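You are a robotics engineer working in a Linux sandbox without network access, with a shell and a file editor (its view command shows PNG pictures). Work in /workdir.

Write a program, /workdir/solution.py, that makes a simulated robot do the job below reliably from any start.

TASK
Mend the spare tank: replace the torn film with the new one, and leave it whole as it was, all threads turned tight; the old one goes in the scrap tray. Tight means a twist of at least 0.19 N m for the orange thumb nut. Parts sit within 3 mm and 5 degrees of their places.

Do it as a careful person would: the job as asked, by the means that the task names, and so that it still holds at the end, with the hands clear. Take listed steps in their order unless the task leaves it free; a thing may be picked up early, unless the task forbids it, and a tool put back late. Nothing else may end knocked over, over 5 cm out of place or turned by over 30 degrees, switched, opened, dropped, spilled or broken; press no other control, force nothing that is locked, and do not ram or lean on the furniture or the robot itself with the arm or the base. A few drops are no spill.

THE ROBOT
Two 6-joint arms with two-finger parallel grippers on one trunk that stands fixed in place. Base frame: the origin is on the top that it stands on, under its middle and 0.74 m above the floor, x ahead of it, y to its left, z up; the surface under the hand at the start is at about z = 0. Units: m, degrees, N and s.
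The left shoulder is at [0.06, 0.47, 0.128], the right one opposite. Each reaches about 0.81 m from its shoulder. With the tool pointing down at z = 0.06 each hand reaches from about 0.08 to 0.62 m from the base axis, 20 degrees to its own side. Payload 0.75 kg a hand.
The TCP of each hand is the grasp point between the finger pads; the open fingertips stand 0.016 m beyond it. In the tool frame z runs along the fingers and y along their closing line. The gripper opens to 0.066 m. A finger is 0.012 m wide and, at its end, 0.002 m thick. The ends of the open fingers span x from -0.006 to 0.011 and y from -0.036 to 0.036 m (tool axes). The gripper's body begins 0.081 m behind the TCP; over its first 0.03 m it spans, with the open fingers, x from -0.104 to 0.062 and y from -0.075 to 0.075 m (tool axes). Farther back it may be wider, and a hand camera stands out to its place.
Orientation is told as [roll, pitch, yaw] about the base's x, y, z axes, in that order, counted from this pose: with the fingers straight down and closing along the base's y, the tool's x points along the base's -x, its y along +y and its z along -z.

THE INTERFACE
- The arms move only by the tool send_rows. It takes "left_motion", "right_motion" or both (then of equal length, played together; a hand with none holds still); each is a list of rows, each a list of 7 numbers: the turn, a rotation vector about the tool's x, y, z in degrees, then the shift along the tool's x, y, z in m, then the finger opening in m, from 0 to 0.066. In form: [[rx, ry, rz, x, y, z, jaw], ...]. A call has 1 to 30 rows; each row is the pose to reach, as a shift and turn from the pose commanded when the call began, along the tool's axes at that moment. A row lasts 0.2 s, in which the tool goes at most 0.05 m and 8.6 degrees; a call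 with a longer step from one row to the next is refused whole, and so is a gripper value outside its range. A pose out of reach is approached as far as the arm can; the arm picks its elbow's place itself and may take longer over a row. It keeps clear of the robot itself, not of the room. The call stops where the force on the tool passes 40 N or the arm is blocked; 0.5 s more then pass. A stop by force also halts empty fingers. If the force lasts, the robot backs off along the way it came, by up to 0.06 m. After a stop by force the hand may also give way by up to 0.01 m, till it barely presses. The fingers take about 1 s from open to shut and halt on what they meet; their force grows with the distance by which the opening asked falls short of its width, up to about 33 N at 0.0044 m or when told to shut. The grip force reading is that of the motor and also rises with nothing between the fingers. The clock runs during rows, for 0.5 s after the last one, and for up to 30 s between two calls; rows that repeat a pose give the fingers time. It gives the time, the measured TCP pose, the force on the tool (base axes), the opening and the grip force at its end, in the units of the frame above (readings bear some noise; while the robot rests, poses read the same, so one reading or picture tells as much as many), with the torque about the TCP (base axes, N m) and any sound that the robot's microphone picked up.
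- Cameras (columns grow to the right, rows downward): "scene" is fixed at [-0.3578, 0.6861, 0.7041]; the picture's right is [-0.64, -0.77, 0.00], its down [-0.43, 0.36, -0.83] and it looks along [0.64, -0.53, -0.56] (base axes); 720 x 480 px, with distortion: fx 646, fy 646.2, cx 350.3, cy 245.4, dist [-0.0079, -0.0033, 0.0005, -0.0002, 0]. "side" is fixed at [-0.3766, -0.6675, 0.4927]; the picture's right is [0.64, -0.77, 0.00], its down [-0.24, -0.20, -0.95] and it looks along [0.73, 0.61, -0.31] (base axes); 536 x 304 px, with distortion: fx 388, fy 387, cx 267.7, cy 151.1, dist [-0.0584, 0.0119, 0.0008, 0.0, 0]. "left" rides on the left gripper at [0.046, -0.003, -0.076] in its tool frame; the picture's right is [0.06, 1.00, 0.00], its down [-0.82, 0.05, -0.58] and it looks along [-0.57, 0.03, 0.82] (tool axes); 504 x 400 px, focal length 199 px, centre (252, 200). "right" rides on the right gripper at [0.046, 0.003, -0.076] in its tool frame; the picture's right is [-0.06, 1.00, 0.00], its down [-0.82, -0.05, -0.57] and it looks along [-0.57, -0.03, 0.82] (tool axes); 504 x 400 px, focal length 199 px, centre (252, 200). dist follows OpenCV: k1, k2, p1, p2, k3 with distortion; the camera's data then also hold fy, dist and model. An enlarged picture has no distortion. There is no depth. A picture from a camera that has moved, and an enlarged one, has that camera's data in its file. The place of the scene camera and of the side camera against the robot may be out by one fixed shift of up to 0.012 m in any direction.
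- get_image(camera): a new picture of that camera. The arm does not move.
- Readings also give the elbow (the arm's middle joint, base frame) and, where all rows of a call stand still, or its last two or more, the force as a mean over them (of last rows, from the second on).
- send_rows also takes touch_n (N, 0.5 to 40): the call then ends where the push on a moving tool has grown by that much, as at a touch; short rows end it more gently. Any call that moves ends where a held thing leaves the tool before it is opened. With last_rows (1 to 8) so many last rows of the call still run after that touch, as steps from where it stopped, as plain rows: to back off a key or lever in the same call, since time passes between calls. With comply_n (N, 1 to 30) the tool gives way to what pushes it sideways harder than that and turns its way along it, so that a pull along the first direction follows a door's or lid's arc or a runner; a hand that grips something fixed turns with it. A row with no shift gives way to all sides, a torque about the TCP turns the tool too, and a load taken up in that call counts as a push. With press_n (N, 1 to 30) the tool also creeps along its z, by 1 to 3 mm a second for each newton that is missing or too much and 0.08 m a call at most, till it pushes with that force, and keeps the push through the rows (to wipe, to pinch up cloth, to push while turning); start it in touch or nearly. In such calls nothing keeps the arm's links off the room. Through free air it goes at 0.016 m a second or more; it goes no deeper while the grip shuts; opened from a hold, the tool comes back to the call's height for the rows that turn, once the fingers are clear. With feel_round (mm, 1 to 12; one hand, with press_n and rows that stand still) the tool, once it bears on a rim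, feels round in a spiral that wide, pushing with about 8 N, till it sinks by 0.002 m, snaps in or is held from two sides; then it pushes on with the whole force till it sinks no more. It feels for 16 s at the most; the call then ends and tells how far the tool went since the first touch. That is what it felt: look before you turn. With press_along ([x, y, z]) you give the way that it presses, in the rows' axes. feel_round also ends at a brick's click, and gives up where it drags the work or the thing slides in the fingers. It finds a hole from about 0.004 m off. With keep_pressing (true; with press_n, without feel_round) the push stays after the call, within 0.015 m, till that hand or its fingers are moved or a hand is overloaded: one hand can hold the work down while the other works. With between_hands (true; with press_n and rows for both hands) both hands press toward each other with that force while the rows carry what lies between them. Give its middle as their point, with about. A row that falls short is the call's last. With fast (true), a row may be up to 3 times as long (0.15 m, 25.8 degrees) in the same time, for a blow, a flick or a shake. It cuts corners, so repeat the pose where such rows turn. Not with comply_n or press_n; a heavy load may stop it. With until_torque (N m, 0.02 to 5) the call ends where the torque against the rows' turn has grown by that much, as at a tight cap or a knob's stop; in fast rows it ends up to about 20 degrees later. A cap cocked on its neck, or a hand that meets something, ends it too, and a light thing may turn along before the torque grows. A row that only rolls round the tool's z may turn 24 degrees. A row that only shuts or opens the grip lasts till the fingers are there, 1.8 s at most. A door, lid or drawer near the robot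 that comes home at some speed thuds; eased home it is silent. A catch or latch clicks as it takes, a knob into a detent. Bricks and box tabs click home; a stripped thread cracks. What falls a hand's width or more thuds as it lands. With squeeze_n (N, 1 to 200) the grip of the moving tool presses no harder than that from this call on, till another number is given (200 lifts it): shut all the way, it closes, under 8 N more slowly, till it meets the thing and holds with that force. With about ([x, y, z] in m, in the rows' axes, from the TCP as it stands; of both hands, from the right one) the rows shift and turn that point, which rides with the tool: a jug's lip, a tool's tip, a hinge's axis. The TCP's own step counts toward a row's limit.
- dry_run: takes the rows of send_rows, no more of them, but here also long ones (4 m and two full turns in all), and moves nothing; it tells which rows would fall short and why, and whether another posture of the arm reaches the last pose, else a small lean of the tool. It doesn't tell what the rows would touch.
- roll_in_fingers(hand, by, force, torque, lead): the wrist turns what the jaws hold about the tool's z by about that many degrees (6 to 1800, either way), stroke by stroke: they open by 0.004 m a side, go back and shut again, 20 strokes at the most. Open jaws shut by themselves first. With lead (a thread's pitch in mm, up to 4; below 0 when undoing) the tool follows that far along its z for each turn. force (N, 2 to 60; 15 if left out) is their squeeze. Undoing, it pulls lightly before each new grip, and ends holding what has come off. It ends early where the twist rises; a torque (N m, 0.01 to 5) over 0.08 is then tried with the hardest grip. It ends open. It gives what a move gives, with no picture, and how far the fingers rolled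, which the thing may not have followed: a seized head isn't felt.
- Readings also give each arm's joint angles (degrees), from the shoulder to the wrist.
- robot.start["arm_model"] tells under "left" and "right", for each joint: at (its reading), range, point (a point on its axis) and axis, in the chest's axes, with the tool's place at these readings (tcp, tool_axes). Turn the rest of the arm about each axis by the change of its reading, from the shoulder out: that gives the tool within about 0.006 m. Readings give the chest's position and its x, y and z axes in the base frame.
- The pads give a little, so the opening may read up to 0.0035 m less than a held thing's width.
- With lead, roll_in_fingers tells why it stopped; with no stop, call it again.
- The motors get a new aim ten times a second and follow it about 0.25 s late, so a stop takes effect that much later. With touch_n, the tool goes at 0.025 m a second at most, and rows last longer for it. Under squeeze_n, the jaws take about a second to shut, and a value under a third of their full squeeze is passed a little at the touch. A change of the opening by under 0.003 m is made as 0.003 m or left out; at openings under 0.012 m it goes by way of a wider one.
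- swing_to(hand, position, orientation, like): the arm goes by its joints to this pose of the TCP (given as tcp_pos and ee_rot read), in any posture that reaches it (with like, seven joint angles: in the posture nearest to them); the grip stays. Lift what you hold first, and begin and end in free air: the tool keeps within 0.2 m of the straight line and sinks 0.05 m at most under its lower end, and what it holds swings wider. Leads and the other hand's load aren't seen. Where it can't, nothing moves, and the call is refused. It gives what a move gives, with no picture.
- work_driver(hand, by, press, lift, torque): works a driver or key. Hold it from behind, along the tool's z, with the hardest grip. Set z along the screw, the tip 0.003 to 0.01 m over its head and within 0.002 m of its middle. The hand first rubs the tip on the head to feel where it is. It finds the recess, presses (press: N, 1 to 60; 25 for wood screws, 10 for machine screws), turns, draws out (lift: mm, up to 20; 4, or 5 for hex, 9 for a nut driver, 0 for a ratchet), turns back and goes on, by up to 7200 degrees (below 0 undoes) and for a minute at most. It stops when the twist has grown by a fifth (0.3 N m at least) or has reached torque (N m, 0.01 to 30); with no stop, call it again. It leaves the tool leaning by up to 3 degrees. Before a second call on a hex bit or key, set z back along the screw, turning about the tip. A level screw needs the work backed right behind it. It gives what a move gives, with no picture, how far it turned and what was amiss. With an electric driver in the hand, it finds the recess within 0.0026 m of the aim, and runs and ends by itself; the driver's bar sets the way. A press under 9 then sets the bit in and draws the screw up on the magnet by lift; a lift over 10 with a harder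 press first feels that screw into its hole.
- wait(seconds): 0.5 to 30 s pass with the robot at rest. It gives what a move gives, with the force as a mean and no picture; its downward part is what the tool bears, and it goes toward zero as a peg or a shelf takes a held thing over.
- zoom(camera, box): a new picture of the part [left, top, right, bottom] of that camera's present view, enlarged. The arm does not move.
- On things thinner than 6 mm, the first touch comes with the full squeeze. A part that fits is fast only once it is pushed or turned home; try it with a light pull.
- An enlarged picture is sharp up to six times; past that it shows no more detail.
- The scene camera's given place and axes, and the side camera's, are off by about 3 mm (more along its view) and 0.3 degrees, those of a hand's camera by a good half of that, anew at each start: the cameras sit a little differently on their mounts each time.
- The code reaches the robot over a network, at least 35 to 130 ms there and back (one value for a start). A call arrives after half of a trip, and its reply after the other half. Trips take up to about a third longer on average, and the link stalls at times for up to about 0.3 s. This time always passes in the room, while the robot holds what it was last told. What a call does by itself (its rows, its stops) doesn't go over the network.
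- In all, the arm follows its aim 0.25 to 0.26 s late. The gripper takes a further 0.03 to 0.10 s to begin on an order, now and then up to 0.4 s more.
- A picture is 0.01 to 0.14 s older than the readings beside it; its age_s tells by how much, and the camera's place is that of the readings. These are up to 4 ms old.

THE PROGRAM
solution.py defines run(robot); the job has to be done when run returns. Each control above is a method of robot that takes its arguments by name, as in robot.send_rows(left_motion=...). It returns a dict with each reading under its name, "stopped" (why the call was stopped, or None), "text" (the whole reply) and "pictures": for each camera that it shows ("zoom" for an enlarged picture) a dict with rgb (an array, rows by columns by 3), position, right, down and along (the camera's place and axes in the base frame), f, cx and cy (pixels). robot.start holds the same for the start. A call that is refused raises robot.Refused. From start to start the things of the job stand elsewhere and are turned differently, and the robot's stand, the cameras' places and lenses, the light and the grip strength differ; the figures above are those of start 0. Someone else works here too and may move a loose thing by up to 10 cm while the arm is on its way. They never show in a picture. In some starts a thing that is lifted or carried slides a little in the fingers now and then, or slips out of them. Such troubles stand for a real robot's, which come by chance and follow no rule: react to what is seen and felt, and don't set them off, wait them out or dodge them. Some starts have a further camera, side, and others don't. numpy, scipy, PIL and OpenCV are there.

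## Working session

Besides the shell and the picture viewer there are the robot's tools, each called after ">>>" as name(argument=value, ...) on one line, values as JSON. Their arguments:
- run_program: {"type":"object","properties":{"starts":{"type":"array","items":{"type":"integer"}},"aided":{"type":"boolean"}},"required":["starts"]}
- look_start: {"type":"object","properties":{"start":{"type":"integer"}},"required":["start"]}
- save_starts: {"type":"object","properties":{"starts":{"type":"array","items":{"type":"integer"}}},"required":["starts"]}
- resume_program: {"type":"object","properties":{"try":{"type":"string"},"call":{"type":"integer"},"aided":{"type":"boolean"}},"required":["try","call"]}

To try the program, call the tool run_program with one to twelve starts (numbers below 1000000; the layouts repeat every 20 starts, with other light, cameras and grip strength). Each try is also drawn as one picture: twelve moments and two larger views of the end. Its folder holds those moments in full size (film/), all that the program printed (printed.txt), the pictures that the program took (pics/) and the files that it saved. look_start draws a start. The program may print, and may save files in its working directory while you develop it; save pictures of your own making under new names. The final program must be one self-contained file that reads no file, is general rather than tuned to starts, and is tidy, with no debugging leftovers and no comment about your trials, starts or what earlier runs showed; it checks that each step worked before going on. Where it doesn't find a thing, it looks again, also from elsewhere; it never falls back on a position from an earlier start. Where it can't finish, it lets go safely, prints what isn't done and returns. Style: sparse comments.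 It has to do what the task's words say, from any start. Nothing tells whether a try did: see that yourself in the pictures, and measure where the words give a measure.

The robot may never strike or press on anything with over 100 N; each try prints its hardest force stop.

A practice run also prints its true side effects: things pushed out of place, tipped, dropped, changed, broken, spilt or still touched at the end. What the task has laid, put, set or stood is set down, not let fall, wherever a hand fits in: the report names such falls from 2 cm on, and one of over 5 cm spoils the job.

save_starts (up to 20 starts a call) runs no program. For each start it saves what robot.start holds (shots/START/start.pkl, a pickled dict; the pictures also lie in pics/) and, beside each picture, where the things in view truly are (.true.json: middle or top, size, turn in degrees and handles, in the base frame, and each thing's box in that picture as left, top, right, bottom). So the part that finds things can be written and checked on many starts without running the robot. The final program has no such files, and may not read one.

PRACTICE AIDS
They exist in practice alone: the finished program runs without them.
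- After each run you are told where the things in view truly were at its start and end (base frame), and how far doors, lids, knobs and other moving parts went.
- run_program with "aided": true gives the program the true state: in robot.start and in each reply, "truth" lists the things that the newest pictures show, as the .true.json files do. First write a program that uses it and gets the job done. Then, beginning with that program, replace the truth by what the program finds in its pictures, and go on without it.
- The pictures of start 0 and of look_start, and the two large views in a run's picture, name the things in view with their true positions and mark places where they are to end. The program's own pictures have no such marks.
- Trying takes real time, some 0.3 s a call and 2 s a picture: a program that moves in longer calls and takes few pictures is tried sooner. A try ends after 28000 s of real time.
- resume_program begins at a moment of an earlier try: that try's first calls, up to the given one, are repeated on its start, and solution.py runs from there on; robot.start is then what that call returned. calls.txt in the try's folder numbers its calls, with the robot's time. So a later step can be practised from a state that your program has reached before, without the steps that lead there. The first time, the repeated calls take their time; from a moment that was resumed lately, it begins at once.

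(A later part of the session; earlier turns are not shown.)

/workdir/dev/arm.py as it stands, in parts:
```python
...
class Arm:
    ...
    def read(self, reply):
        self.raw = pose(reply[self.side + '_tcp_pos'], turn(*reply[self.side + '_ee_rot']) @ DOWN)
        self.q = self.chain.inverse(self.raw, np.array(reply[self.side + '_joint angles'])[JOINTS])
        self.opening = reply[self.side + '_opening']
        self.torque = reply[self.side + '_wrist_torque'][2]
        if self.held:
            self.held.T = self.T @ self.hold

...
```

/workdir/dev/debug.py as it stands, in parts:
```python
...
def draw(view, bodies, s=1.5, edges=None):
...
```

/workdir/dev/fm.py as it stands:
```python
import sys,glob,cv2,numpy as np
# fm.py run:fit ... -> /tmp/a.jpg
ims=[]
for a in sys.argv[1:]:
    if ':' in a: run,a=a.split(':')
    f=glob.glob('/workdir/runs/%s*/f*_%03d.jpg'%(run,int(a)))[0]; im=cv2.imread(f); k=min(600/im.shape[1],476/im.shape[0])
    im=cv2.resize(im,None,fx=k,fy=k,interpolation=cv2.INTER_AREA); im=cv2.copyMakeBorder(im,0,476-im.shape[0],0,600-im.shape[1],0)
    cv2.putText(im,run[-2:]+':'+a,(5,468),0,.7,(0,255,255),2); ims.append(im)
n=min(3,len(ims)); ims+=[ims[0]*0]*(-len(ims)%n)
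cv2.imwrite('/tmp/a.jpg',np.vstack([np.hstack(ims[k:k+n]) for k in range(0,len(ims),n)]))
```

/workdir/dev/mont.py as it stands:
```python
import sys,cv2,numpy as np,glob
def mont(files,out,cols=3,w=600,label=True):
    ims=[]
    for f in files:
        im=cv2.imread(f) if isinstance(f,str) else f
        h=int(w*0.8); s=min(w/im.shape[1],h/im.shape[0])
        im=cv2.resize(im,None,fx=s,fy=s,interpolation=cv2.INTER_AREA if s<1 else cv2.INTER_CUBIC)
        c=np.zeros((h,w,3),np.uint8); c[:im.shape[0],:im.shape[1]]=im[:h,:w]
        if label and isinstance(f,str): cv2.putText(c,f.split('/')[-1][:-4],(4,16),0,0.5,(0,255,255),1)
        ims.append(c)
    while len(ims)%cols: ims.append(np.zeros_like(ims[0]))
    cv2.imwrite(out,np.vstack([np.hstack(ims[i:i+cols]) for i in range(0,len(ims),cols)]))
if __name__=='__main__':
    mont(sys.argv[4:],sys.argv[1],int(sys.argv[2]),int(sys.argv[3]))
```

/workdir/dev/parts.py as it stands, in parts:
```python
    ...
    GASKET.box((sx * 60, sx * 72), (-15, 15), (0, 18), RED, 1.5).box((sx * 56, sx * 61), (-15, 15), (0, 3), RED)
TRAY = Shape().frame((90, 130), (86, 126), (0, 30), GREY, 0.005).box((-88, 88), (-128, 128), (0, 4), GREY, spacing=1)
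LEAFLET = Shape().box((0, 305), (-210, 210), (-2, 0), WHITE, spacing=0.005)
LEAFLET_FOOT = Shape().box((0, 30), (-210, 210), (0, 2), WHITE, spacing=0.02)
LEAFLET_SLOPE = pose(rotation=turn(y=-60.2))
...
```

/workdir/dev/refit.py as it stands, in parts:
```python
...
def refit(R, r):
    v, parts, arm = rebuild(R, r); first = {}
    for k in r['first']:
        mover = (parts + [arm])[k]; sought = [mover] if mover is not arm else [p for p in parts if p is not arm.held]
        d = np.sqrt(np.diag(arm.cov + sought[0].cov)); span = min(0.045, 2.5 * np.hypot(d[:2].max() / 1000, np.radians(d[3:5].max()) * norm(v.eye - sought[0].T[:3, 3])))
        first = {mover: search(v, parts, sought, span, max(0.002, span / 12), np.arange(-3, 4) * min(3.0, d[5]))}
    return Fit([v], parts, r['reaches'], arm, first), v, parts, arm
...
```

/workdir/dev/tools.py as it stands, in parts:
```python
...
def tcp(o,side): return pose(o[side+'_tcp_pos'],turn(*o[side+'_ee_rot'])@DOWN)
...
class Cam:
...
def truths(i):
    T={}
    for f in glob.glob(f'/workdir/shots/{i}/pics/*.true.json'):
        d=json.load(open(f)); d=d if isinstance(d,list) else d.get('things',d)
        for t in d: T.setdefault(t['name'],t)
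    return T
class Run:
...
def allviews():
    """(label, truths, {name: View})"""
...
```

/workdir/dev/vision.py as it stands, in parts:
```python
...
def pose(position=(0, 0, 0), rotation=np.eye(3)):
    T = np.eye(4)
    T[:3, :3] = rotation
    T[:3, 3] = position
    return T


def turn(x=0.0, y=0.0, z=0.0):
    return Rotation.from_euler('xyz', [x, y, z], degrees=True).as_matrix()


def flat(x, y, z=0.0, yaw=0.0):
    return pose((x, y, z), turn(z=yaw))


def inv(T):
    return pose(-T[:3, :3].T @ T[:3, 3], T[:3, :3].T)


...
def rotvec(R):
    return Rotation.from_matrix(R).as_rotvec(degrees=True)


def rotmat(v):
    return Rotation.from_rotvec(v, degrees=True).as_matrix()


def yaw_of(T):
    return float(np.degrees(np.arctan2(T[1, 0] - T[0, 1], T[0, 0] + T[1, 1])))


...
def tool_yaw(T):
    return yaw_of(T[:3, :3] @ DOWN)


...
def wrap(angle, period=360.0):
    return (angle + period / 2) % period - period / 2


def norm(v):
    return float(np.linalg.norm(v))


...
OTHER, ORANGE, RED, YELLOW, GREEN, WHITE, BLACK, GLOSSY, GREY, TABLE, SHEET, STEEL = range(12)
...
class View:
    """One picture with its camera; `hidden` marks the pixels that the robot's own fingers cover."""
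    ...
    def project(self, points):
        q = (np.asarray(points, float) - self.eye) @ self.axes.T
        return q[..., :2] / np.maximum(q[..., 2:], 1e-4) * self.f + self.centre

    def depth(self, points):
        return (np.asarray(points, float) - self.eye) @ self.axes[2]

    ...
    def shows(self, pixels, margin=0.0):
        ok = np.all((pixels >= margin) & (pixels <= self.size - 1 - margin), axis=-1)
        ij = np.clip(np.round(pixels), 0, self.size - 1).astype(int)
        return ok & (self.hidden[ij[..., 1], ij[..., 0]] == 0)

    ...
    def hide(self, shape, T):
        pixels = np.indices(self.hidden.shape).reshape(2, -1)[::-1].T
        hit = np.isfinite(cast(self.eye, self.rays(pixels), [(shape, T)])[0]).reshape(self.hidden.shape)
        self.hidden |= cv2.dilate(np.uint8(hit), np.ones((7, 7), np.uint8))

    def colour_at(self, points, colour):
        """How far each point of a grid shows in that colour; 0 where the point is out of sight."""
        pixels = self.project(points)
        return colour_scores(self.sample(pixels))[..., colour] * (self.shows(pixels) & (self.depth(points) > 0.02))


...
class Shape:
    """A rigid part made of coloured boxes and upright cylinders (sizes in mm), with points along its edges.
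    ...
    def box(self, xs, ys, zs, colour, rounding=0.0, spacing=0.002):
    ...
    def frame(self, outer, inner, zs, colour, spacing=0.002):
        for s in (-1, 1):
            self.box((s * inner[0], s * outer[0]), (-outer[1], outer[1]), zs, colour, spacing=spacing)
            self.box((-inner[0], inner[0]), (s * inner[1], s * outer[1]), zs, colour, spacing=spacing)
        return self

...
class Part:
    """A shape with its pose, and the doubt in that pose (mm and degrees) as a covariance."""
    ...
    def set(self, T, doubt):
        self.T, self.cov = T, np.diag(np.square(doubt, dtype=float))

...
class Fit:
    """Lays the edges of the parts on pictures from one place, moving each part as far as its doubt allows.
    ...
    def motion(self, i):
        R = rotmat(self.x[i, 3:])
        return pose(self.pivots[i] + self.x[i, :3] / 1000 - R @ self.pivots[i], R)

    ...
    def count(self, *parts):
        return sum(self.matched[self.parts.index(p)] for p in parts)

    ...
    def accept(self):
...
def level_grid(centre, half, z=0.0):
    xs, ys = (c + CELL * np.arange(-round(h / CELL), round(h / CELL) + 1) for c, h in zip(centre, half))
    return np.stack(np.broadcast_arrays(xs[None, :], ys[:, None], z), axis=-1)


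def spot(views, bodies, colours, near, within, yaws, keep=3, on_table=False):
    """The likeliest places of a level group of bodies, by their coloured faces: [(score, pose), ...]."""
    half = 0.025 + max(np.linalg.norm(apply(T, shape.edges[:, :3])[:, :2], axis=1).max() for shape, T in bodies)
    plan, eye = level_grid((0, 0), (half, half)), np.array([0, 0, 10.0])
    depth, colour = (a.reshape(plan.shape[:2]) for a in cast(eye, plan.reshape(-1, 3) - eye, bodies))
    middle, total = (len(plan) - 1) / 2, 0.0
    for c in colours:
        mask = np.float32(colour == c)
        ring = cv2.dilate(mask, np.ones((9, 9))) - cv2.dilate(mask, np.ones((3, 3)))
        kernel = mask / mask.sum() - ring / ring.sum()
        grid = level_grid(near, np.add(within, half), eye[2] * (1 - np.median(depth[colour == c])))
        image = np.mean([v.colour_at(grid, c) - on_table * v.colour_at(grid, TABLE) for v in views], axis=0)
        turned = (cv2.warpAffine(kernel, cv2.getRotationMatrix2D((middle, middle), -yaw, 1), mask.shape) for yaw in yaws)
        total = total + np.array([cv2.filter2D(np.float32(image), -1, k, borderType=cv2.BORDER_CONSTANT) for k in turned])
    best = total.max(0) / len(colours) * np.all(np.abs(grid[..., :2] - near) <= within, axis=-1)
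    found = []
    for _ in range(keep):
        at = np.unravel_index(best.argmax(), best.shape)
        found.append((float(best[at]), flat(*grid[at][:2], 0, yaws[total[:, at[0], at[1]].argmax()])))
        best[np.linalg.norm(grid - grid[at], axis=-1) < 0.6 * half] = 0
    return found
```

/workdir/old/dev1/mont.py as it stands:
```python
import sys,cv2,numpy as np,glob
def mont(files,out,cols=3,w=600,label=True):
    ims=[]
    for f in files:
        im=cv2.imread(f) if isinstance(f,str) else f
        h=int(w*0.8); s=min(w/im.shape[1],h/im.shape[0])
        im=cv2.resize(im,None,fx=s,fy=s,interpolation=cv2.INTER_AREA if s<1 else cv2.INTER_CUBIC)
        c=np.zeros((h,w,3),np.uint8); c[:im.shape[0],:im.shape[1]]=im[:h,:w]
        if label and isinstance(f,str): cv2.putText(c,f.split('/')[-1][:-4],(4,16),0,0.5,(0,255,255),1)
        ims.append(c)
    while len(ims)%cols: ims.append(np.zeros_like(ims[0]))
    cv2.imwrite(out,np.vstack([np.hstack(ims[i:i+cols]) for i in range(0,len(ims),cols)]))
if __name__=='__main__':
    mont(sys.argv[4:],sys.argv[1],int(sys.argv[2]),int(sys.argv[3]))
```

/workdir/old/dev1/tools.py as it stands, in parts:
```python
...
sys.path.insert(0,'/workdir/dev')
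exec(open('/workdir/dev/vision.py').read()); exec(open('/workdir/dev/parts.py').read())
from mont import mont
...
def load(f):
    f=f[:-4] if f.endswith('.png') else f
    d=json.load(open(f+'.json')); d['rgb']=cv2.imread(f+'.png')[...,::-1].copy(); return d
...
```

```bash
cd /workdir; cat > dev/t11.py <<'E'
exec(open('/workdir/dev/tools.py').read())
ims=[]
for run,n0 in (('016_start40',210),('016_start46',222),('016_start53',219),('016_start59',233)):
    R=Run(run); k=0
    for n,(name,kw,o) in enumerate(R.log):
        if n>=n0 and name=='get_image' and kw['camera'] in('scene','left') and k<3:
            p=list(o['pictures'].values())[0]; im=cv2.imdecode(p['rgb'],1)[...,::-1]
            if kw['camera']=='scene': im=im[200:480,0:353]
            ims.append(cv2.resize(im,(440,350))); k+=1
    ims+=[ims[0]*0]*(3-k)
cv2.imwrite('/tmp/a.jpg',np.vstack([np.hstack(ims[k:k+3]) for k in (0,3,6,9)]))
E
python3 dev/t11.py
```

```text
(no output)
```

View /tmp/a.jpg

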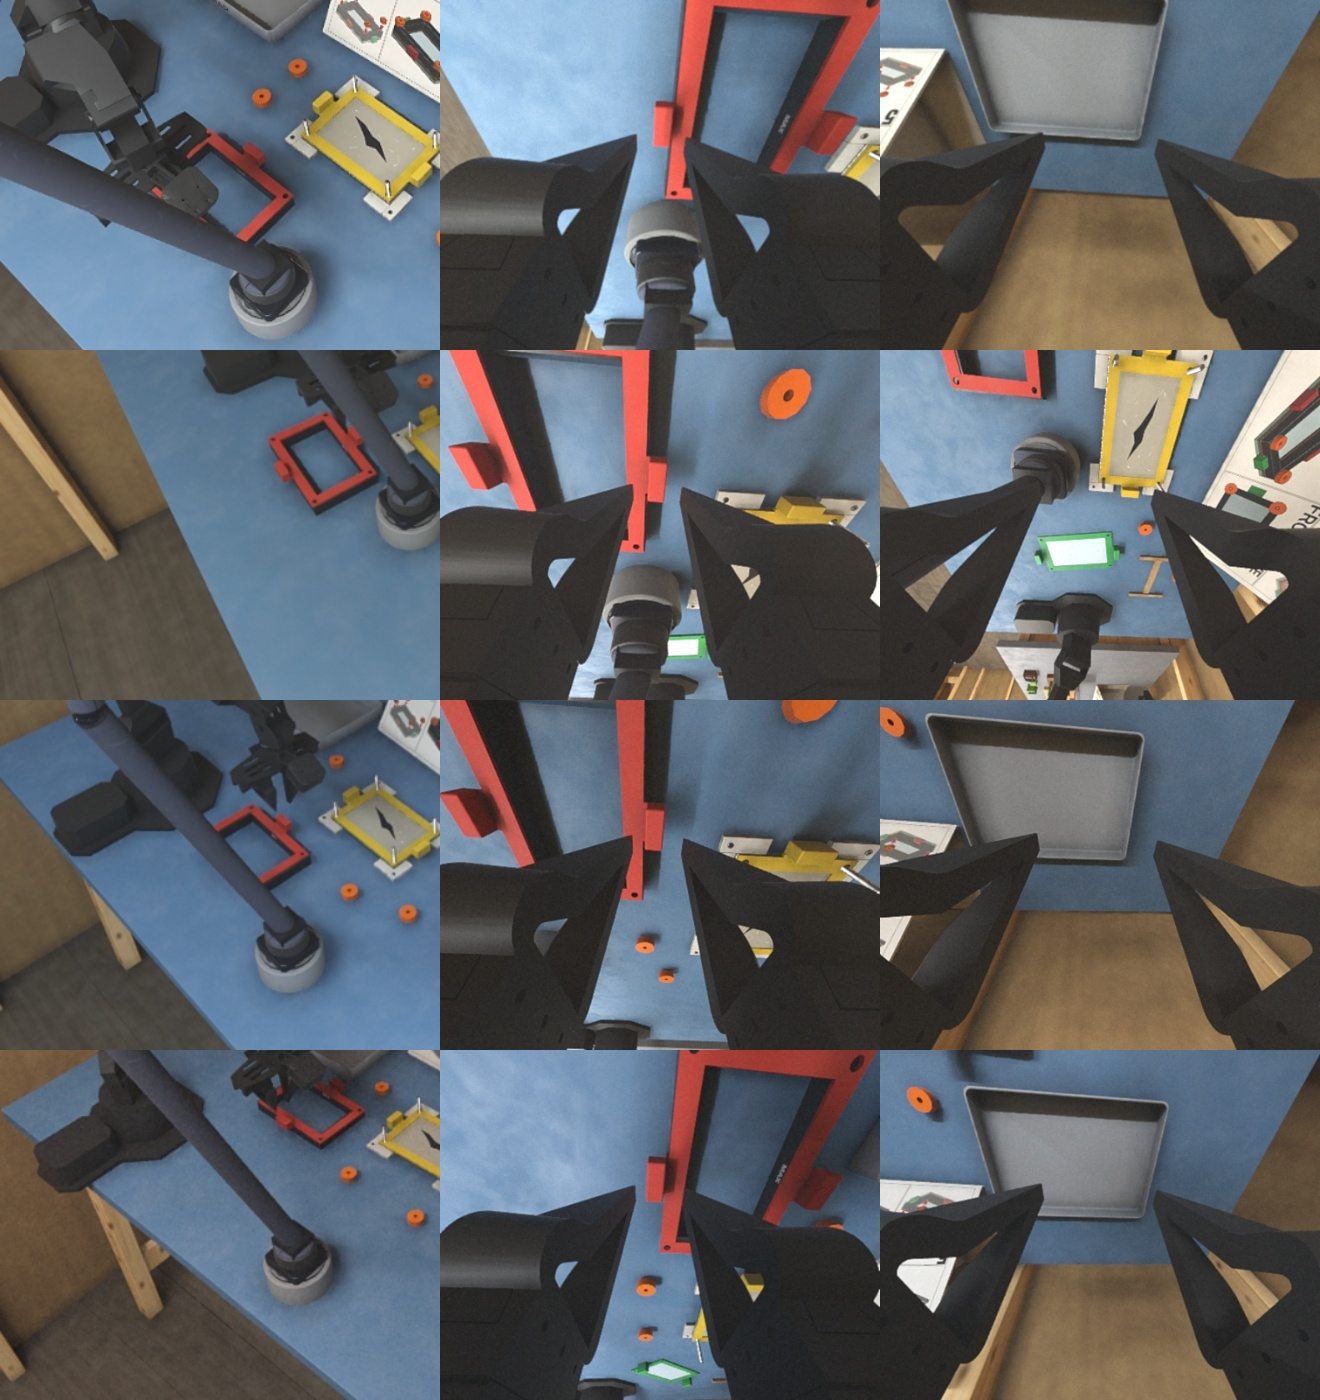

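```bash
cd /workdir; python3 - <<'E'
import re
p='dev/parts.py'; s=open(p).read()
old=s[s.index("TRAY = Shape()"):s.index("LEAFLET = Shape()")]
s=s.replace(old,"""TRAY = Shape().frame((90, 130), (86, 126), (0, 30), STEEL).box((-88, 88), (-128, 128), (0, 4), GREY)
TRAY.edges = Shape().box((-90, 90), (-130, 130), (0, 30), STEEL, spacing=0.004).edges
""")
open(p,'w').write(s)
E
cat > dev/t12.py <<'E'
exec(open('/workdir/dev/tools.py').read())
def cands(view, shape, colour, near, within):
    yaws = range(-90, 90, 6); found = []
    for score, T in spot([view], [(shape, np.eye(4))], [colour], near, within, yaws, 3, colour >= BLACK):
        if score > 0.2:
            trial = Part('', shape, T, (10, 10, 5, 2, 2, 4))
            fit = Fit([view], [trial], REACH)
            found.append((score, fit.share(trial) * min(1, fit.count(trial) / 25), fit.motion(0) @ T, T))
    return found
REACH=(25,15,8,4,2)
def leaf(tr):
    c=tr['leaflet']['centre']; return flat(c[0]-0.076,c[1],0,tr['leaflet']['yaw']+90*round(-tr['leaflet']['yaw']/90))@LEAFLET_SLOPE
def views():
    for i,tr,V in allviews():
        for n,v in V.items():
            if i>=20 and n in('scene','side'): continue
            v.hide(LEAFLET,leaf(tr)); yield '%d%s'%(i,n),tr,v
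    for run in sorted(glob.glob('/workdir/runs/016*')):
        R=Run(run.split('/')[-1]); done=set()
        for r in pickle.load(open(run+'/fits.pkl','rb')):
            if r['who']=='candidates' and r['parts'][0][0]=='tray' and r['call'] not in done:
                done.add(r['call']); o=R.log[r['call']-1][2]; p=list(o['pictures'].values())[0]
                v=View(dict(p,rgb=cv2.imdecode(p['rgb'],1))); v.eye,v.axes,v.hidden=r['eye'],r['axes'],cv2.imdecode(r['hidden'],0)
                yield run[-2:]+':%d'%r['call']+R.log[r['call']-1][1]['camera'],truths(int(run[-2:])%20),v
if __name__=='__main__':
  for name,tr,v in views():
    c=np.array(tr['scrap tray']['centre']); out=[]
    for score,share,T,T0 in cands(v,TRAY,GREY,(0.25,0),(0.4,0.68)):
        e=norm(T[:2,3]-c[:2])
        if e<0.1: out.append('TRUE s%.2f f%.2f e%.0f(%.0f) y%.0f'%(score,share,e*1000,norm(T0[:2,3]-c[:2])*1000,yaw_of(T)))
        elif score*share>0.15: out.append('false s%.2f f%.2f (%.2f %.2f)'%(score,share,*T[:2,3]))
    if out: print(name,' | '.join(out))
E
time python3 dev/t12.py
```

```text
0scene TRUE s1.16 f0.01 e37(37) y-1 | false s1.00 f0.15 (0.25 0.03)
0side TRUE s0.75 f0.71 e33(39) y-0
1scene TRUE s1.16 f0.00 e64(64) y-90 | TRUE s1.11 f0.03 e40(48) y-83
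1side false s1.31 f0.23 (0.26 0.04) | TRUE s1.12 f0.00 e80(80) y-90 | TRUE s1.03 f0.15 e32(41) y-91
2scene TRUE s1.05 f0.00 e53(53) y-84 | TRUE s0.78 f0.02 e50(61) y-83
2side false s1.25 f0.15 (0.20 0.10) | TRUE s1.14 f0.00 e49(49) y-90 | TRUE s1.03 f0.03 e57(64) y-77
3scene TRUE s1.01 f0.50 e3(18) y0
3side false s1.17 f0.24 (0.15 -0.02) | TRUE s0.94 f0.38 e14(26) y0 | false s0.88 f0.26 (0.09 -0.25)
4scene TRUE s0.76 f0.36 e67(66) y-90
4side TRUE s0.57 f0.02 e23(24) y-18
5scene TRUE s1.15 f0.13 e52(59) y-90 | false s1.02 f0.17 (0.15 -0.02)
5side TRUE s1.04 f0.13 e75(72) y-90 | false s0.98 f0.28 (0.08 -0.04) | TRUE s0.77 f0.01 e45(42) y-71
6scene false s1.10 f0.20 (0.16 0.08) | TRUE s0.97 f0.19 e56(62) y-3 | TRUE s0.81 f0.20 e49(54) y-90
6side TRUE s0.68 f0.00 e82(82) y-90
8scene TRUE s1.02 f0.30 e40(52) y-0
8side TRUE s0.74 f0.04 e59(64) y-85
9scene false s0.88 f0.22 (-0.00 0.48) | TRUE s0.84 f0.00 e80(82) y-89
9side TRUE s0.66 f0.00 e67(71) y-91 | false s0.65 f0.27 (0.15 0.04)
10scene TRUE s1.13 f0.00 e68(68) y-90
10side false s0.85 f0.20 (0.24 0.03) | TRUE s0.85 f0.00 e62(62) y-84
11scene TRUE s1.10 f0.00 e63(63) y-90 | TRUE s1.01 f0.18 e53(55) y-90
11side false s1.33 f0.28 (0.26 0.04) | TRUE s1.06 f0.00 e60(60) y84
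12scene false s1.18 f0.23 (0.29 -0.02) | TRUE s0.73 f0.01 e60(67) y77 | false s0.73 f0.43 (0.17 -0.25)
12side TRUE s0.99 f0.21 e57(60) y-90 | TRUE s0.98 f0.00 e76(76) y-90
13scene false s0.95 f0.17 (0.30 0.12) | TRUE s0.85 f0.74 e33(40) y-0
13side false s1.25 f0.26 (0.29 0.12) | TRUE s1.00 f0.38 e23(27) y0
14scene TRUE s0.95 f0.00 e70(70) y-90 | TRUE s0.89 f0.06 e54(55) y-77
14side TRUE s0.65 f0.00 e68(67) y-78
15scene TRUE s1.15 f0.00 e75(74) y-90 | TRUE s0.95 f0.01 e36(38) y-90
15side TRUE s1.12 f0.20 e35(46) y-90 | false s0.84 f0.19 (-0.01 -0.46)
16scene TRUE s1.10 f0.00 e84(84) y-90 | TRUE s1.01 f0.19 e47(50) y-89
16side false s1.27 f0.23 (0.21 0.08) | TRUE s0.97 f0.00 e84(82) y84 | false s0.95 f0.33 (0.01 0.48)
17scene false s1.20 f0.28 (0.31 0.04) | TRUE s0.97 f0.07 e57(65) y-89
18scene false s1.21 f0.25 (0.20 0.04) | TRUE s1.04 f0.10 e65(60) y-90 | false s0.81 f0.23 (-0.01 -0.47)
18side false s1.36 f0.13 (0.21 0.07) | TRUE s1.14 f0.00 e90(90) y-90 | TRUE s1.02 f0.18 e41(43) y-90
19scene false s1.21 f0.28 (0.33 0.03) | TRUE s0.92 f0.34 e43(48) y0 | TRUE s0.81 f0.54 e61(64) y-90
19side false s0.82 f0.29 (0.35 0.03)
20left4 TRUE s1.07 f0.01 e29(31) y-72 | TRUE s0.47 f0.02 e97(97) y71
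20scene9 TRUE s1.14 f0.00 e79(79) y-90 | false s1.05 f0.15 (0.25 0.07) | TRUE s0.91 f0.05 e29(34) y-73
20side10 false s1.04 f0.20 (0.24 0.08) | TRUE s0.94 f0.03 e60(62) y3
20left12 TRUE s0.97 f0.47 e20(27) y3 | false s0.66 f0.40 (0.24 0.07)
20right14 false s0.80 f0.24 (0.46 -0.07)
20scene15 TRUE s1.14 f0.00 e78(78) y-90 | false s1.04 f0.15 (0.25 0.07) | TRUE s0.92 f0.03 e32(34) y-72
21left4 TRUE s1.18 f0.23 e25(22) y2
21right8 false s0.47 f0.46 (0.24 0.04)
21scene9 TRUE s1.08 f0.13 e66(65) y-85
21side10 false s1.16 f0.21 (0.24 0.04) | false s0.97 f0.25 (-0.04 0.52)
21left12 TRUE s1.02 f0.00 e64(64) y-84 | TRUE s0.92 f0.34 e68(67) y-88 | false s0.83 f0.21 (0.39 -0.34)
21right14 TRUE s1.00 f0.26 e50(51) y0 | false s0.74 f0.54 (0.52 -0.14)
21scene15 false s1.18 f0.13 (0.23 -0.01) | TRUE s0.87 f0.32 e44(52) y-90 | false s0.85 f0.19 (0.07 -0.48)
22left4 TRUE s0.95 f0.00 e41(41) y-90 | false s0.66 f0.48 (0.17 0.09)
22right8 false s0.40 f0.45 (0.40 -0.11)
22scene9 false s1.23 f0.12 (0.21 0.12) | TRUE s0.94 f0.70 e9(4) y-0
22side10 false s1.23 f0.26 (0.19 0.14) | TRUE s0.87 f0.38 e44(45) y-0
22left12 TRUE s0.96 f0.28 e20(25) y-1 | TRUE s0.54 f0.00 e93(93) y-84 | false s0.54 f0.32 (0.38 -0.66)
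22scene15 false s1.23 f0.12 (0.21 0.12) | TRUE s1.10 f0.00 e88(88) y-90 | TRUE s0.96 f0.17 e46(48) y-87
23left4 TRUE s0.94 f0.77 e26(45) y1 | TRUE s0.54 f0.00 e71(68) y84
23right8 false s0.58 f0.44 (0.35 -0.11)
23scene9 false s1.30 f0.24 (0.31 -0.46) | false s1.06 f0.16 (0.16 0.03) | TRUE s1.05 f0.28 e18(29) y-3
23side10 false s0.94 f0.17 (0.16 -0.01)
23left12 TRUE s0.82 f0.28 e81(87) y2 | TRUE s0.71 f0.00 e49(50) y-84
23right14 false s0.63 f0.44 (0.31 -0.12)
23scene15 false s1.05 f0.17 (0.16 0.03) | TRUE s1.04 f0.26 e17(29) y-2 | false s1.00 f0.35 (-0.00 0.46)
24left4 TRUE s1.01 f0.68 e15(38) y-0 | TRUE s0.54 f0.00 e81(80) y84
24scene9 TRUE s0.99 f0.00 e87(88) y-90 | TRUE s0.93 f0.27 e63(57) y-90
24side10 TRUE s0.94 f0.00 e52(52) y-90 | false s0.93 f0.19 (0.15 -0.01)
24left12 TRUE s0.87 f0.30 e47(57) y0 | TRUE s0.70 f0.00 e64(64) y-90
24right14 false s0.91 f0.34 (0.40 -0.16) | false s0.76 f0.26 (0.19 -0.46)
24scene15 TRUE s0.99 f0.00 e88(88) y-90 | TRUE s0.93 f0.32 e64(60) y-90
25left4 TRUE s1.00 f0.92 e8(36) y3 | TRUE s0.64 f0.00 e82(82) y-90
25right8 false s0.64 f0.35 (0.39 -0.20) | false s0.58 f0.36 (0.11 -0.07)
25scene9 false s1.13 f0.17 (0.17 -0.01) | TRUE s1.03 f0.18 e44(46) y-90 | TRUE s1.01 f0.00 e86(86) y-90
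25side10 false s1.21 f0.19 (0.16 -0.02) | false s1.02 f0.29 (-0.01 0.47) | TRUE s1.00 f0.13 e57(55) y-91
25left12 TRUE s1.05 f0.65 e23(42) y3 | TRUE s0.66 f0.01 e98(101) y14
25right14 false s0.85 f0.46 (0.43 -0.22) | false s0.69 f0.32 (0.12 -0.25)
25scene15 TRUE s1.03 f0.19 e44(46) y-90 | TRUE s0.99 f0.00 e86(86) y-90
26left4 TRUE s1.10 f0.43 e53(56) y-88 | TRUE s0.68 f0.22 e68(65) y-88
26right8 false s0.45 f0.36 (0.38 -0.12)
26scene9 TRUE s0.87 f0.12 e46(57) y-90
26side10 false s0.86 f0.30 (-0.00 -0.49) | TRUE s0.78 f0.04 e79(83) y85
26left12 TRUE s1.06 f0.66 e24(33) y2 | TRUE s0.52 f0.01 e84(87) y-78
26right14 false s0.86 f0.31 (0.42 -0.06)
26scene15 TRUE s0.89 f0.00 e72(71) y-90
27left4 TRUE s1.03 f0.28 e69(70) y-92 | false s0.77 f0.51 (0.22 0.06)
27scene9 false s1.27 f0.24 (0.26 0.09) | TRUE s0.87 f0.04 e58(65) y-90 | false s0.86 f0.22 (0.33 -0.29)
27side10 false s0.98 f0.25 (-0.03 0.52)
27left12 TRUE s1.04 f0.89 e37(26) y-4
27right14 false s0.76 f0.23 (0.48 0.03)
27scene15 TRUE s1.11 f0.00 e56(56) y-90 | false s1.06 f0.16 (0.13 0.21) | TRUE s0.92 f0.33 e54(56) y-90
28left4 TRUE s0.93 f0.00 e49(48) y-89 | false s0.64 f0.59 (0.13 0.07) | TRUE s0.61 f0.16 e68(65) y-90
28side10 false s1.05 f0.26 (0.16 0.09) | TRUE s0.91 f0.02 e57(60) y-84
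28left12 TRUE s1.00 f0.66 e24(33) y0
28right14 false s0.61 f0.28 (0.41 -0.06)
28scene15 false s1.07 f0.18 (0.20 -0.27) | false s0.86 f0.19 (-0.00 0.47)
29left4 TRUE s1.04 f0.22 e41(47) y-90 | TRUE s0.54 f0.00 e65(66) y78 | false s0.50 f0.46 (0.34 0.14)
29scene9 TRUE s0.87 f0.18 e54(49) y-85 | TRUE s0.81 f0.00 e74(75) y-90
29side10 false s1.16 f0.23 (0.15 0.05) | false s0.95 f0.33 (-0.00 -0.47) | TRUE s0.79 f0.06 e59(64) y-83
29left12 TRUE s0.92 f0.39 e30(39) y1 | TRUE s0.72 f0.00 e78(78) y-90
29right14 false s0.64 f0.39 (0.33 -0.04)
29scene15 TRUE s1.01 f0.00 e74(74) y-90 | TRUE s0.87 f0.17 e54(49) y-85
40:211scene TRUE s1.16 f0.00 e73(72) y-90
40:212side TRUE s1.06 f0.01 e66(67) y78 | TRUE s0.90 f0.00 e58(58) y-90
40:214right false s0.44 f0.50 (0.05 -0.43)
40:218right TRUE s1.06 f0.50 e62(66) y0 | false s0.71 f0.23 (0.26 0.07) | TRUE s0.66 f0.47 e61(59) y-94
40:221left TRUE s0.91 f0.66 e56(64) y-90 | TRUE s0.75 f0.00 e52(52) y-84 | false s0.32 f0.86 (0.44 0.14)
40:238scene TRUE s0.87 f0.14 e40(43) y-86
40:239side false s0.82 f0.46 (0.09 -0.49)
40:240left TRUE s0.38 f0.00 e65(65) y-90
40:243left TRUE s0.32 f0.00 e85(85) y-78 | TRUE s0.27 f0.00 e84(84) y-72
46:223scene false s0.99 f0.24 (0.08 0.05) | TRUE s0.86 f0.00 e54(54) y0
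46:224side TRUE s0.84 f0.00 e66(66) y-84 | TRUE s0.67 f0.01 e45(48) y-37
46:232right false s1.00 f0.30 (0.15 0.10) | TRUE s0.85 f0.41 e48(39) y-87
46:235left TRUE s0.70 f0.00 e71(71) y-84 | TRUE s0.62 f0.00 e49(49) y6
46:240right false s0.68 f0.45 (0.12 0.10) | false s0.51 f0.33 (0.37 -0.01)
46:243left TRUE s0.54 f0.01 e84(84) y-24
46:245left TRUE s0.78 f0.32 e35(34) y-1 | false s0.71 f0.24 (0.12 0.07) | TRUE s0.55 f0.00 e82(79) y78
46:247left TRUE s0.74 f0.25 e49(62) y-92 | TRUE s0.68 f0.00 e60(60) y78
46:250right false s0.55 f0.36 (0.41 -0.06)
46:253left TRUE s0.92 f0.48 e35(51) y-1
46:256right false s0.46 f0.54 (0.05 -0.45)
46:259left TRUE s0.73 f0.01 e48(55) y-8 | TRUE s0.66 f0.00 e86(86) y78
46:262right false s0.80 f0.51 (0.36 -0.07) | false s0.52 f0.60 (0.47 -0.07)
46:267left TRUE s0.85 f0.00 e63(63) y0 | TRUE s0.51 f0.00 e99(99) y-6
53:220scene TRUE s1.07 f0.23 e28(27) y-1
53:221side false s1.09 f0.36 (0.30 0.14)
53:222left false s0.83 f0.66 (0.23 -0.61) | false s0.61 f1.00 (0.34 -0.60) | false s0.47 f0.44 (0.04 -0.42)
53:223right false s0.55 f0.91 (0.21 -0.67)
53:227right false s0.56 f0.37 (0.37 -0.69)
53:231right false s0.62 f0.36 (0.27 -0.69)
53:233right false s1.03 f0.31 (0.08 0.50) | TRUE s0.91 f0.66 e20(26) y-1
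53:236left TRUE s1.01 f0.19 e64(56) y-92 | TRUE s0.77 f0.33 e60(60) y-2
53:238left TRUE s0.71 f0.12 e83(76) y0
53:241left false s1.21 f0.34 (0.31 0.03) | false s1.01 f0.22 (0.44 -0.42) | TRUE s0.75 f0.00 e59(59) y72
59:234scene TRUE s0.91 f0.21 e34(34) y-1
59:235side TRUE s0.88 f0.00 e83(83) y60
59:236left false s0.62 f0.29 (0.08 -0.50)
59:237right false s0.71 f0.31 (0.30 -0.26)
59:241right TRUE s0.90 f0.24 e36(46) y-1 | false s0.59 f0.48 (0.24 -0.38)
59:244left TRUE s1.10 f0.42 e46(46) y-91 | TRUE s0.87 f0.00 e86(85) y-84
59:252left TRUE s1.02 f0.05 e60(61) y-78 | false s0.75 f0.32 (0.35 -0.03)
59:255right false s0.50 f0.34 (0.22 -0.33)
59:258left TRUE s0.93 f0.02 e66(63) y-84 | TRUE s0.67 f0.00 e69(67) y-78
59:260left TRUE s1.01 f0.64 e25(25) y-1
59:275scene TRUE s0.79 f0.80 e5(11) y-0
59:276side false s0.90 f0.23 (0.36 -0.02)
59:277left TRUE s0.35 f0.95 e13(3) y0
59:280left TRUE s0.75 f0.54 e16(19) y-0
real	0m51.107s
user	1m0.270s
sys	0m1.200s
```

```bash
cd /workdir; cat > dev/t13.py <<'E'
__name__='x'
exec(open('/workdir/dev/t12.py').read())
print(truths(0)['scrap tray']); print({tuple(np.round(truths(i)['scrap tray']['size'],3)) for i in range(20)})
ims=[]
for name,tr,v in views():
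    if name in('0scene','1side','25left12','40:221left','53:236left','59:244left'):
        c=tr['scrap tray']['centre']; im=draw(v,[Part('',TRAY,flat(c[0],c[1]))],1)
        ims.append(cv2.resize(im,(600,440)))
cv2.imwrite('/tmp/a.jpg',np.vstack([np.hstack(ims[k:k+3]) for k in (0,3)]))
E
python3 dev/t13.py
```

```text
{'name': 'scrap tray', 'centre': [0.365, 0.43, 0.015], 'size': [0.26, 0.18, 0.03], 'yaw': -90.0, 'tilt': 0, 'foot_top_z': [0.0, 0.03], 'box': [121, 152, 197, 189]}
{(np.float64(0.26), np.float64(0.18), np.float64(0.03))}
```

View /tmp/a.jpg

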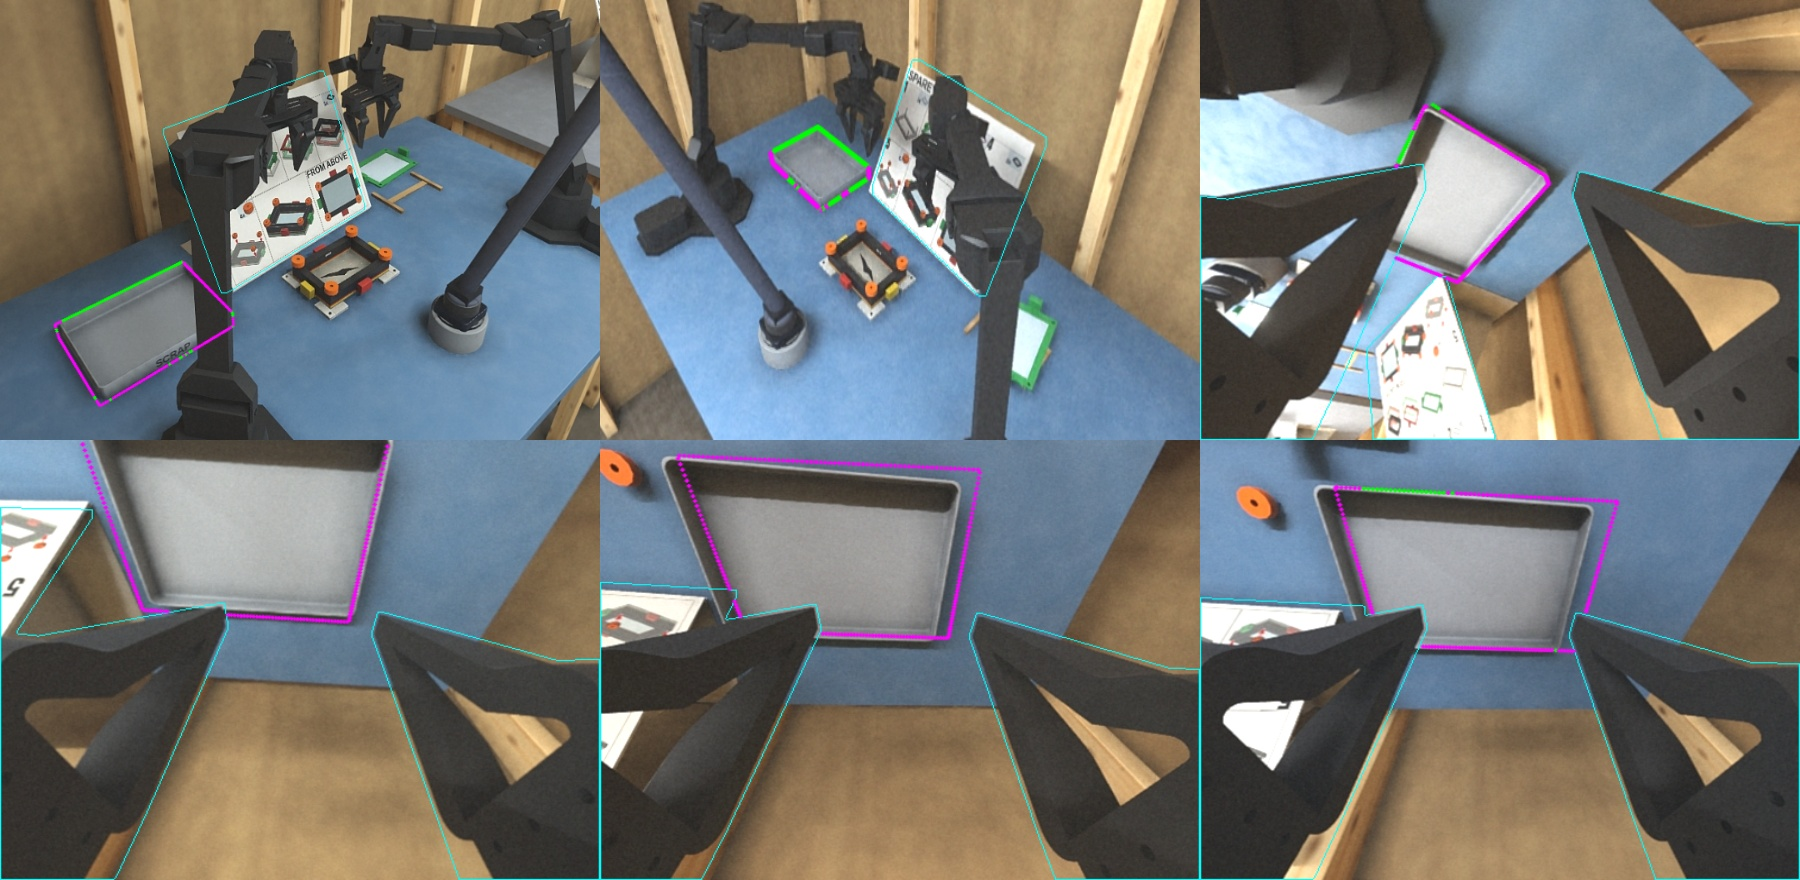

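```bash
cd /workdir; python3 - <<'E'
p='dev/vision.py'; s=open(p).read()
old=s[s.index("        grid = level_grid(near, np.add(within, half), eye[2]"):s.index("        turned = (cv2.warpAffine")]
s=s.replace(old,"""        heights = eye[2] * (1 - np.array([1, depth.min()] if on_table else [np.median(depth[colour == c])]))
        image = np.inf
        for grid in (level_grid(near, np.add(within, half), z) for z in heights):
            image = np.minimum(image, np.mean([v.colour_at(grid, c) - on_table * v.colour_at(grid, TABLE) for v in views], axis=0))
""")
open(p,'w').write(s)
p='dev/t12.py'; s=open(p).read()
s=s[:s.index("if __name__=='__main__':")]+"""if __name__=='__main__':
  good=[];bad=[];none=[]
  for name,tr,v in views():
    c=np.array(tr['scrap tray']['centre']); best=None
    for score,share,T,T0 in cands(v,TRAY,GREY,(0.25,0),(0.4,0.68)):
        e=norm(T[:2,3]-c[:2])
        if e<0.045 and abs(wrap(yaw_of(T),180))<10: best=max(best or (0,),(score*share,score,share,e,name))
        else: bad.append((score*share,score,share,e,name,*T[:2,3]))
    if best: good.append(best)
    elif v.shows(v.project(c[None]))[0] and v.depth(c)>0: none.append(name)
  print(len(good),'good; lowest:',' '.join('%s s%.2f f%.2f e%.0f;'%(g[4],g[1],g[2],g[3]*1000) for g in sorted(good)[:14]))
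  print('quantiles score,share,err',np.quantile([g[1:4] for g in good],[.1,.5,.9],axis=0).T)
  print('bad:',' '.join('%s s%.2f f%.2f e%.0f;'%(g[4],g[1],g[2],g[3]*1000) for g in sorted(bad)[::-1][:16]))
  print('missed',none)
"""
open(p,'w').write(s)
E
time python3 dev/t12.py
```

```text
107 good; lowest: 59:235side s0.76 f0.24 e44; 46:235left s0.76 f0.31 e24; 46:259left s0.87 f0.30 e24; 4side s0.62 f0.46 e4; 28side10 s1.03 f0.30 e19; 23left12 s0.91 f0.38 e33; 59:277left s0.38 f0.95 e13; 46:224side s0.90 f0.41 e8; 27scene9 s0.97 f0.42 e28; 21scene15 s1.01 f0.40 e15; 27left4 s1.07 f0.40 e32; 24left12 s1.01 f0.43 e23; 12scene s0.92 f0.49 e11; 10side s0.99 f0.47 e18;
quantiles score,share,err [[0.862 1.209 1.663]
 [0.436 0.697 0.891]
 [0.005 0.011 0.024]]
bad: 20right14 s0.83 f0.90 e47; 59:252left s0.98 f0.58 e56; 46:250right s0.57 f0.90 e462; 53:238left s1.10 f0.45 e107; 21right14 s0.64 f0.73 e494; 27side10 s1.06 f0.44 e362; 25right14 s0.78 f0.59 e526; 22right14 s0.75 f0.58 e134; 40:239side s0.89 f0.46 e959; 40:212side s0.89 f0.46 e959; 26right14 s0.61 f0.65 e55; 24right14 s0.78 f0.50 e556; 12side s0.87 f0.45 e363; 53:223right s0.42 f0.91 e1170; 21side10 s0.97 f0.39 e313; 27left12 s0.85 f0.43 e1178;
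missed ['7side', '8side', '9side', '14side', '20right14', '22right14', '23side10', '26side10', '27right14', '29side10', '46:267left', '53:221side', '53:238left', '59:252left']
real	1m11.444s
user	1m12.087s
sys	0m1.564s
```

```bash
cd /workdir; cat > dev/t14.py <<'E'
__name__='x'
exec(open('/workdir/dev/refit.py').read())
for run in ['016_start59','016_start53']:
    R=Run(run); tr=truths(int(run[-2:])%20); off=None; last=None
    for r in pickle.load(open('/workdir/runs/%s/fits.pkl'%run,'rb')):
        side=R.log[r['call']-1][1]['camera']
        if side!='left': continue
        raw=tcp([e[2] for e in R.log[:r['call']] if side+'_tcp_pos' in e[2]][-1],side)
        if r['who']=='sight':
            if sum(r['matched'][:2])<110 or any(p[4] for p in r['parts']): continue
            x=r['x'][-1]; T=r['arm'][0]; piv=T[:3,3]; Rm=rotmat(x[3:]); T=inv(pose(piv+x[:3]/1000-Rm@piv,Rm))@T
            S=r['parts'][0][2]; c=tr['steel bottom plate']['centre']; T=flat(c[0],c[1])@inv(S)@T; tag='tank'
            lastT=(r['arm'][0],r['eye'],r['axes'])
        elif r['who']=='candidates' and r['parts'][0][0]=='tray' and r['call']!=last and r['call']<275:
            last=r['call']
            o=R.log[r['call']-1][2]; p=list(o['pictures'].values())[0]
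            v=View(dict(p,rgb=cv2.imdecode(p['rgb'],1))); v.eye,v.axes,v.hidden=r['eye'],r['axes'],cv2.imdecode(r['hidden'],0)
            mount=inv(lastT[0])@pose(lastT[1],lastT[2].T); T=pose(v.eye,v.axes.T)@inv(mount)
            c=tr['scrap tray']['centre']; tray=Part('',TRAY,flat(c[0],c[1])); cam=Cam(T,(3,3,3,4,4,2))
            f=Fit([v],[tray],(30,20,10,5,3),cam)
            if f.count(tray)<100: continue
            f.accept(); T=cam.T; tag='tray'
        else: continue
        h=np.degrees(np.arctan2(raw[1,3]-.47,raw[0,3]-.06)); b=rotvec(T[:3,:3]@raw[:3,:3].T); s=(T-raw)[:3,3]*1000
        print(run[-2:],r['call'],tag,'head %4.0f r %.2f z %.2f yaw %4.0f'%(h,np.hypot(raw[1,3]-.47,raw[0,3]-.06),raw[2,3],tool_yaw(raw)),'bias',b.round(1),'inhead',(turn(z=-h)@b).round(1),'shift inhead',(turn(z=-h)@s).round(1))
E
python3 dev/t14.py | awk 'NR%2==0 || /tray/'
```

```text
59 91 tank head  -49 r 0.50 z 0.09 yaw -167 bias [ 0.6 -2.5 -2.3] inhead [ 2.3 -1.2 -2.3] shift inhead [ 3.2 -2.4  0.1]
59 159 tank head  -61 r 0.49 z 0.06 yaw  -87 bias [-0.4 -2.7 -3.1] inhead [ 2.2 -1.6 -3.1] shift inhead [ 3.4 -3.8  1.3]
59 244 tray head   -9 r 0.38 z 0.22 yaw    2 bias [ 4.8 -1.7 -2.1] inhead [ 5.  -0.9 -2.1] shift inhead [ 1.3 -7.7  1.5]
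59 252 tray head  -62 r 0.30 z 0.29 yaw    3 bias [ 0.6 -2.8 -1.4] inhead [ 2.7 -0.8 -1.4] shift inhead [ 6.5 -6.1  1. ]
59 258 tray head  -41 r 0.40 z 0.29 yaw    3 bias [ 1.5 -2.7 -1.1] inhead [ 2.9 -1.1 -1.1] shift inhead [ 3.5 -7.4  1.8]
59 260 tray head  -13 r 0.42 z 0.23 yaw    1 bias [ 4.4 -1.9 -2. ] inhead [ 4.7 -0.9 -2. ] shift inhead [ 1.6 -7.5 -0.3]
59 382 tank head  -51 r 0.25 z 0.09 yaw  -88 bias [ 0.6 -2.9 -2.9] inhead [ 2.6 -1.3 -2.9] shift inhead [ 1.6 -2.2  1.1]
53 10 tank head  -54 r 0.37 z 0.19 yaw   -0 bias [-0.3 -3.5 -2.1] inhead [ 2.6 -2.3 -2.1] shift inhead [ 4.4 -3.  -1.9]
53 158 tank head  -42 r 0.25 z 0.06 yaw  -84 bias [ 0.7 -3.1 -3.4] inhead [ 2.6 -1.8 -3.4] shift inhead [ 2.6 -0.4 -0.7]
53 236 tray head   12 r 0.35 z 0.23 yaw    2 bias [ 3.3 -1.1 -1.9] inhead [ 3.  -1.7 -1.9] shift inhead [0.8 2.6 0.3]
```

```bash
cd /workdir; for s in 40 46 53 59; do grep "sight<set_down" runs/016_start$s/log.txt | grep -E "gask [0-9/]* \(" | head -4| cut -c1-210; done
```

```text
[197 477s] fit f0197_065 sight<set_down stop 7/12 plat 0/27 torn 52/53 rim 231/435 (52.8 157.6 -0.2|-0.0 0.0 0.5) gask 169/176 (51.6 209.3 89.5|0.5 0.6 0.1) arm [1.53 -0.96 -2.05 -0.43 -0.61 0.03]
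[205 484s] fit f0205_079 sight<set_down stop 3/8 torn 23/28 rim 239/520 (54.4 156.9 -2.1|-0.2 -0.1 0.4) gask 155/174 (55.1 160.3 65.9|1.5 0.9 0.6) arm [-0.03 -0.25 0.34 -0.14 -0.36 0.03]
[210 490s] fit f0210_080 sight<set_down stop 6/36 plat 4/4 torn 13/27 rim 140/315 (53.3 157.7 -1.1|0.1 0.1 0.7) gask 267/284 (54.2 157.6 19.8|-0.0 0.2 0.6) arm [1.1 -0.72 -0.47 -0.27 0.3 -0.08]
[215 508s] fit f0215_061 sight<set_down stop 17/23 torn 0/6 rim 292/410 (-60.6 177.5 -0.1|0.1 0.1 0.1) gask 144/153 (-60.8 226.1 92.4|-0.0 -0.1 0.1) arm [0.11 -0.88 -0.5 0.36 0.01 -0.07]
[217 510s] fit f0217_062 sight<set_down stop 73/93 plat 5/67 torn 21/52 rim 238/352 (-58.6 177.7 -0.0|0.2 0.1 -0.0) gask 143/147 (-59.4 178.5 67.7|0.4 -0.1 0.1) arm [-0.83 -1.23 0.34 0.22 0.2 0.17]
[222 517s] fit f0222_063 sight<set_down stop 95/112 torn 11/38 rim 41/177 gask 164/183 (-60.0 179.6 20.1|-0.0 -0.1 -0.4) arm [-0.19 -0.37 0.2 0.09 -0.09 0.1 ]
[204 506s] fit f0204_063 sight<set_down stop 28/49 torn 8/28 rim 217/545 (101.2 227.1 0.0|0.1 0.0 -0.9) gask 64/145 (93.1 274.6 93.0|-0.9 -0.3 -0.3) arm [0.94 -0.66 1.88 0.08 0.26 0.08]
[214 516s] fit f0214_079 sight<set_down stop 58/95 plat 38/78 torn 25/88 rim 178/355 (89.9 232.2 -1.4|1.5 0.8 -1.4) gask 67/145 (88.8 233.5 67.4|0.0 -0.2 -0.3) arm [0.26 -2.17 -1. 0.05 0.83 0.92]
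[219 523s] fit f0219_080 sight<set_down stop 88/104 plat 0/18 torn 12/62 rim 0/130 gask 152/167 (90.0 232.3 20.0|0.1 -0.0 -1.2) arm [-0.25 -0.9 0.13 0.82 -0.44 -0.46]
[220 506s] fit f0220_072 sight<set_down stop 26/38 rim 291/532 (266.7 244.5 0.1|-0.0 -0.0 -0.1) gask 183/191 (268.7 294.9 97.8|-0.2 -0.6 -0.3) arm [-0.34 -1.01 0.6 -0.64 0.14 -0.02]
[228 513s] fit f0228_085 sight<set_down rim 192/454 (266.6 240.7 1.3|-0.4 -1.0 0.1) gask 173/190 (267.5 241.5 73.0|0.3 0.1 -0.5) arm [0.21 1.77 -2.3 0.49 -0.36 0.16]
[233 519s] fit f0233_086 sight<set_down stop 43/52 plat 23/69 torn 28/40 rim 58/135 (265.5 240.6 0.7|-0.1 -1.0 -0.3) gask 257/266 (264.8 240.4 20.0|0.1 0.1 -1.2) arm [-0.33 -1.03 3.27 -0.83 0.26 0.17]
```

```bash
cd /workdir; python3 dev/fm.py 016_start40:65 79 016_start53:63 79 016_start59:72 85
```

```text
(no output)
```

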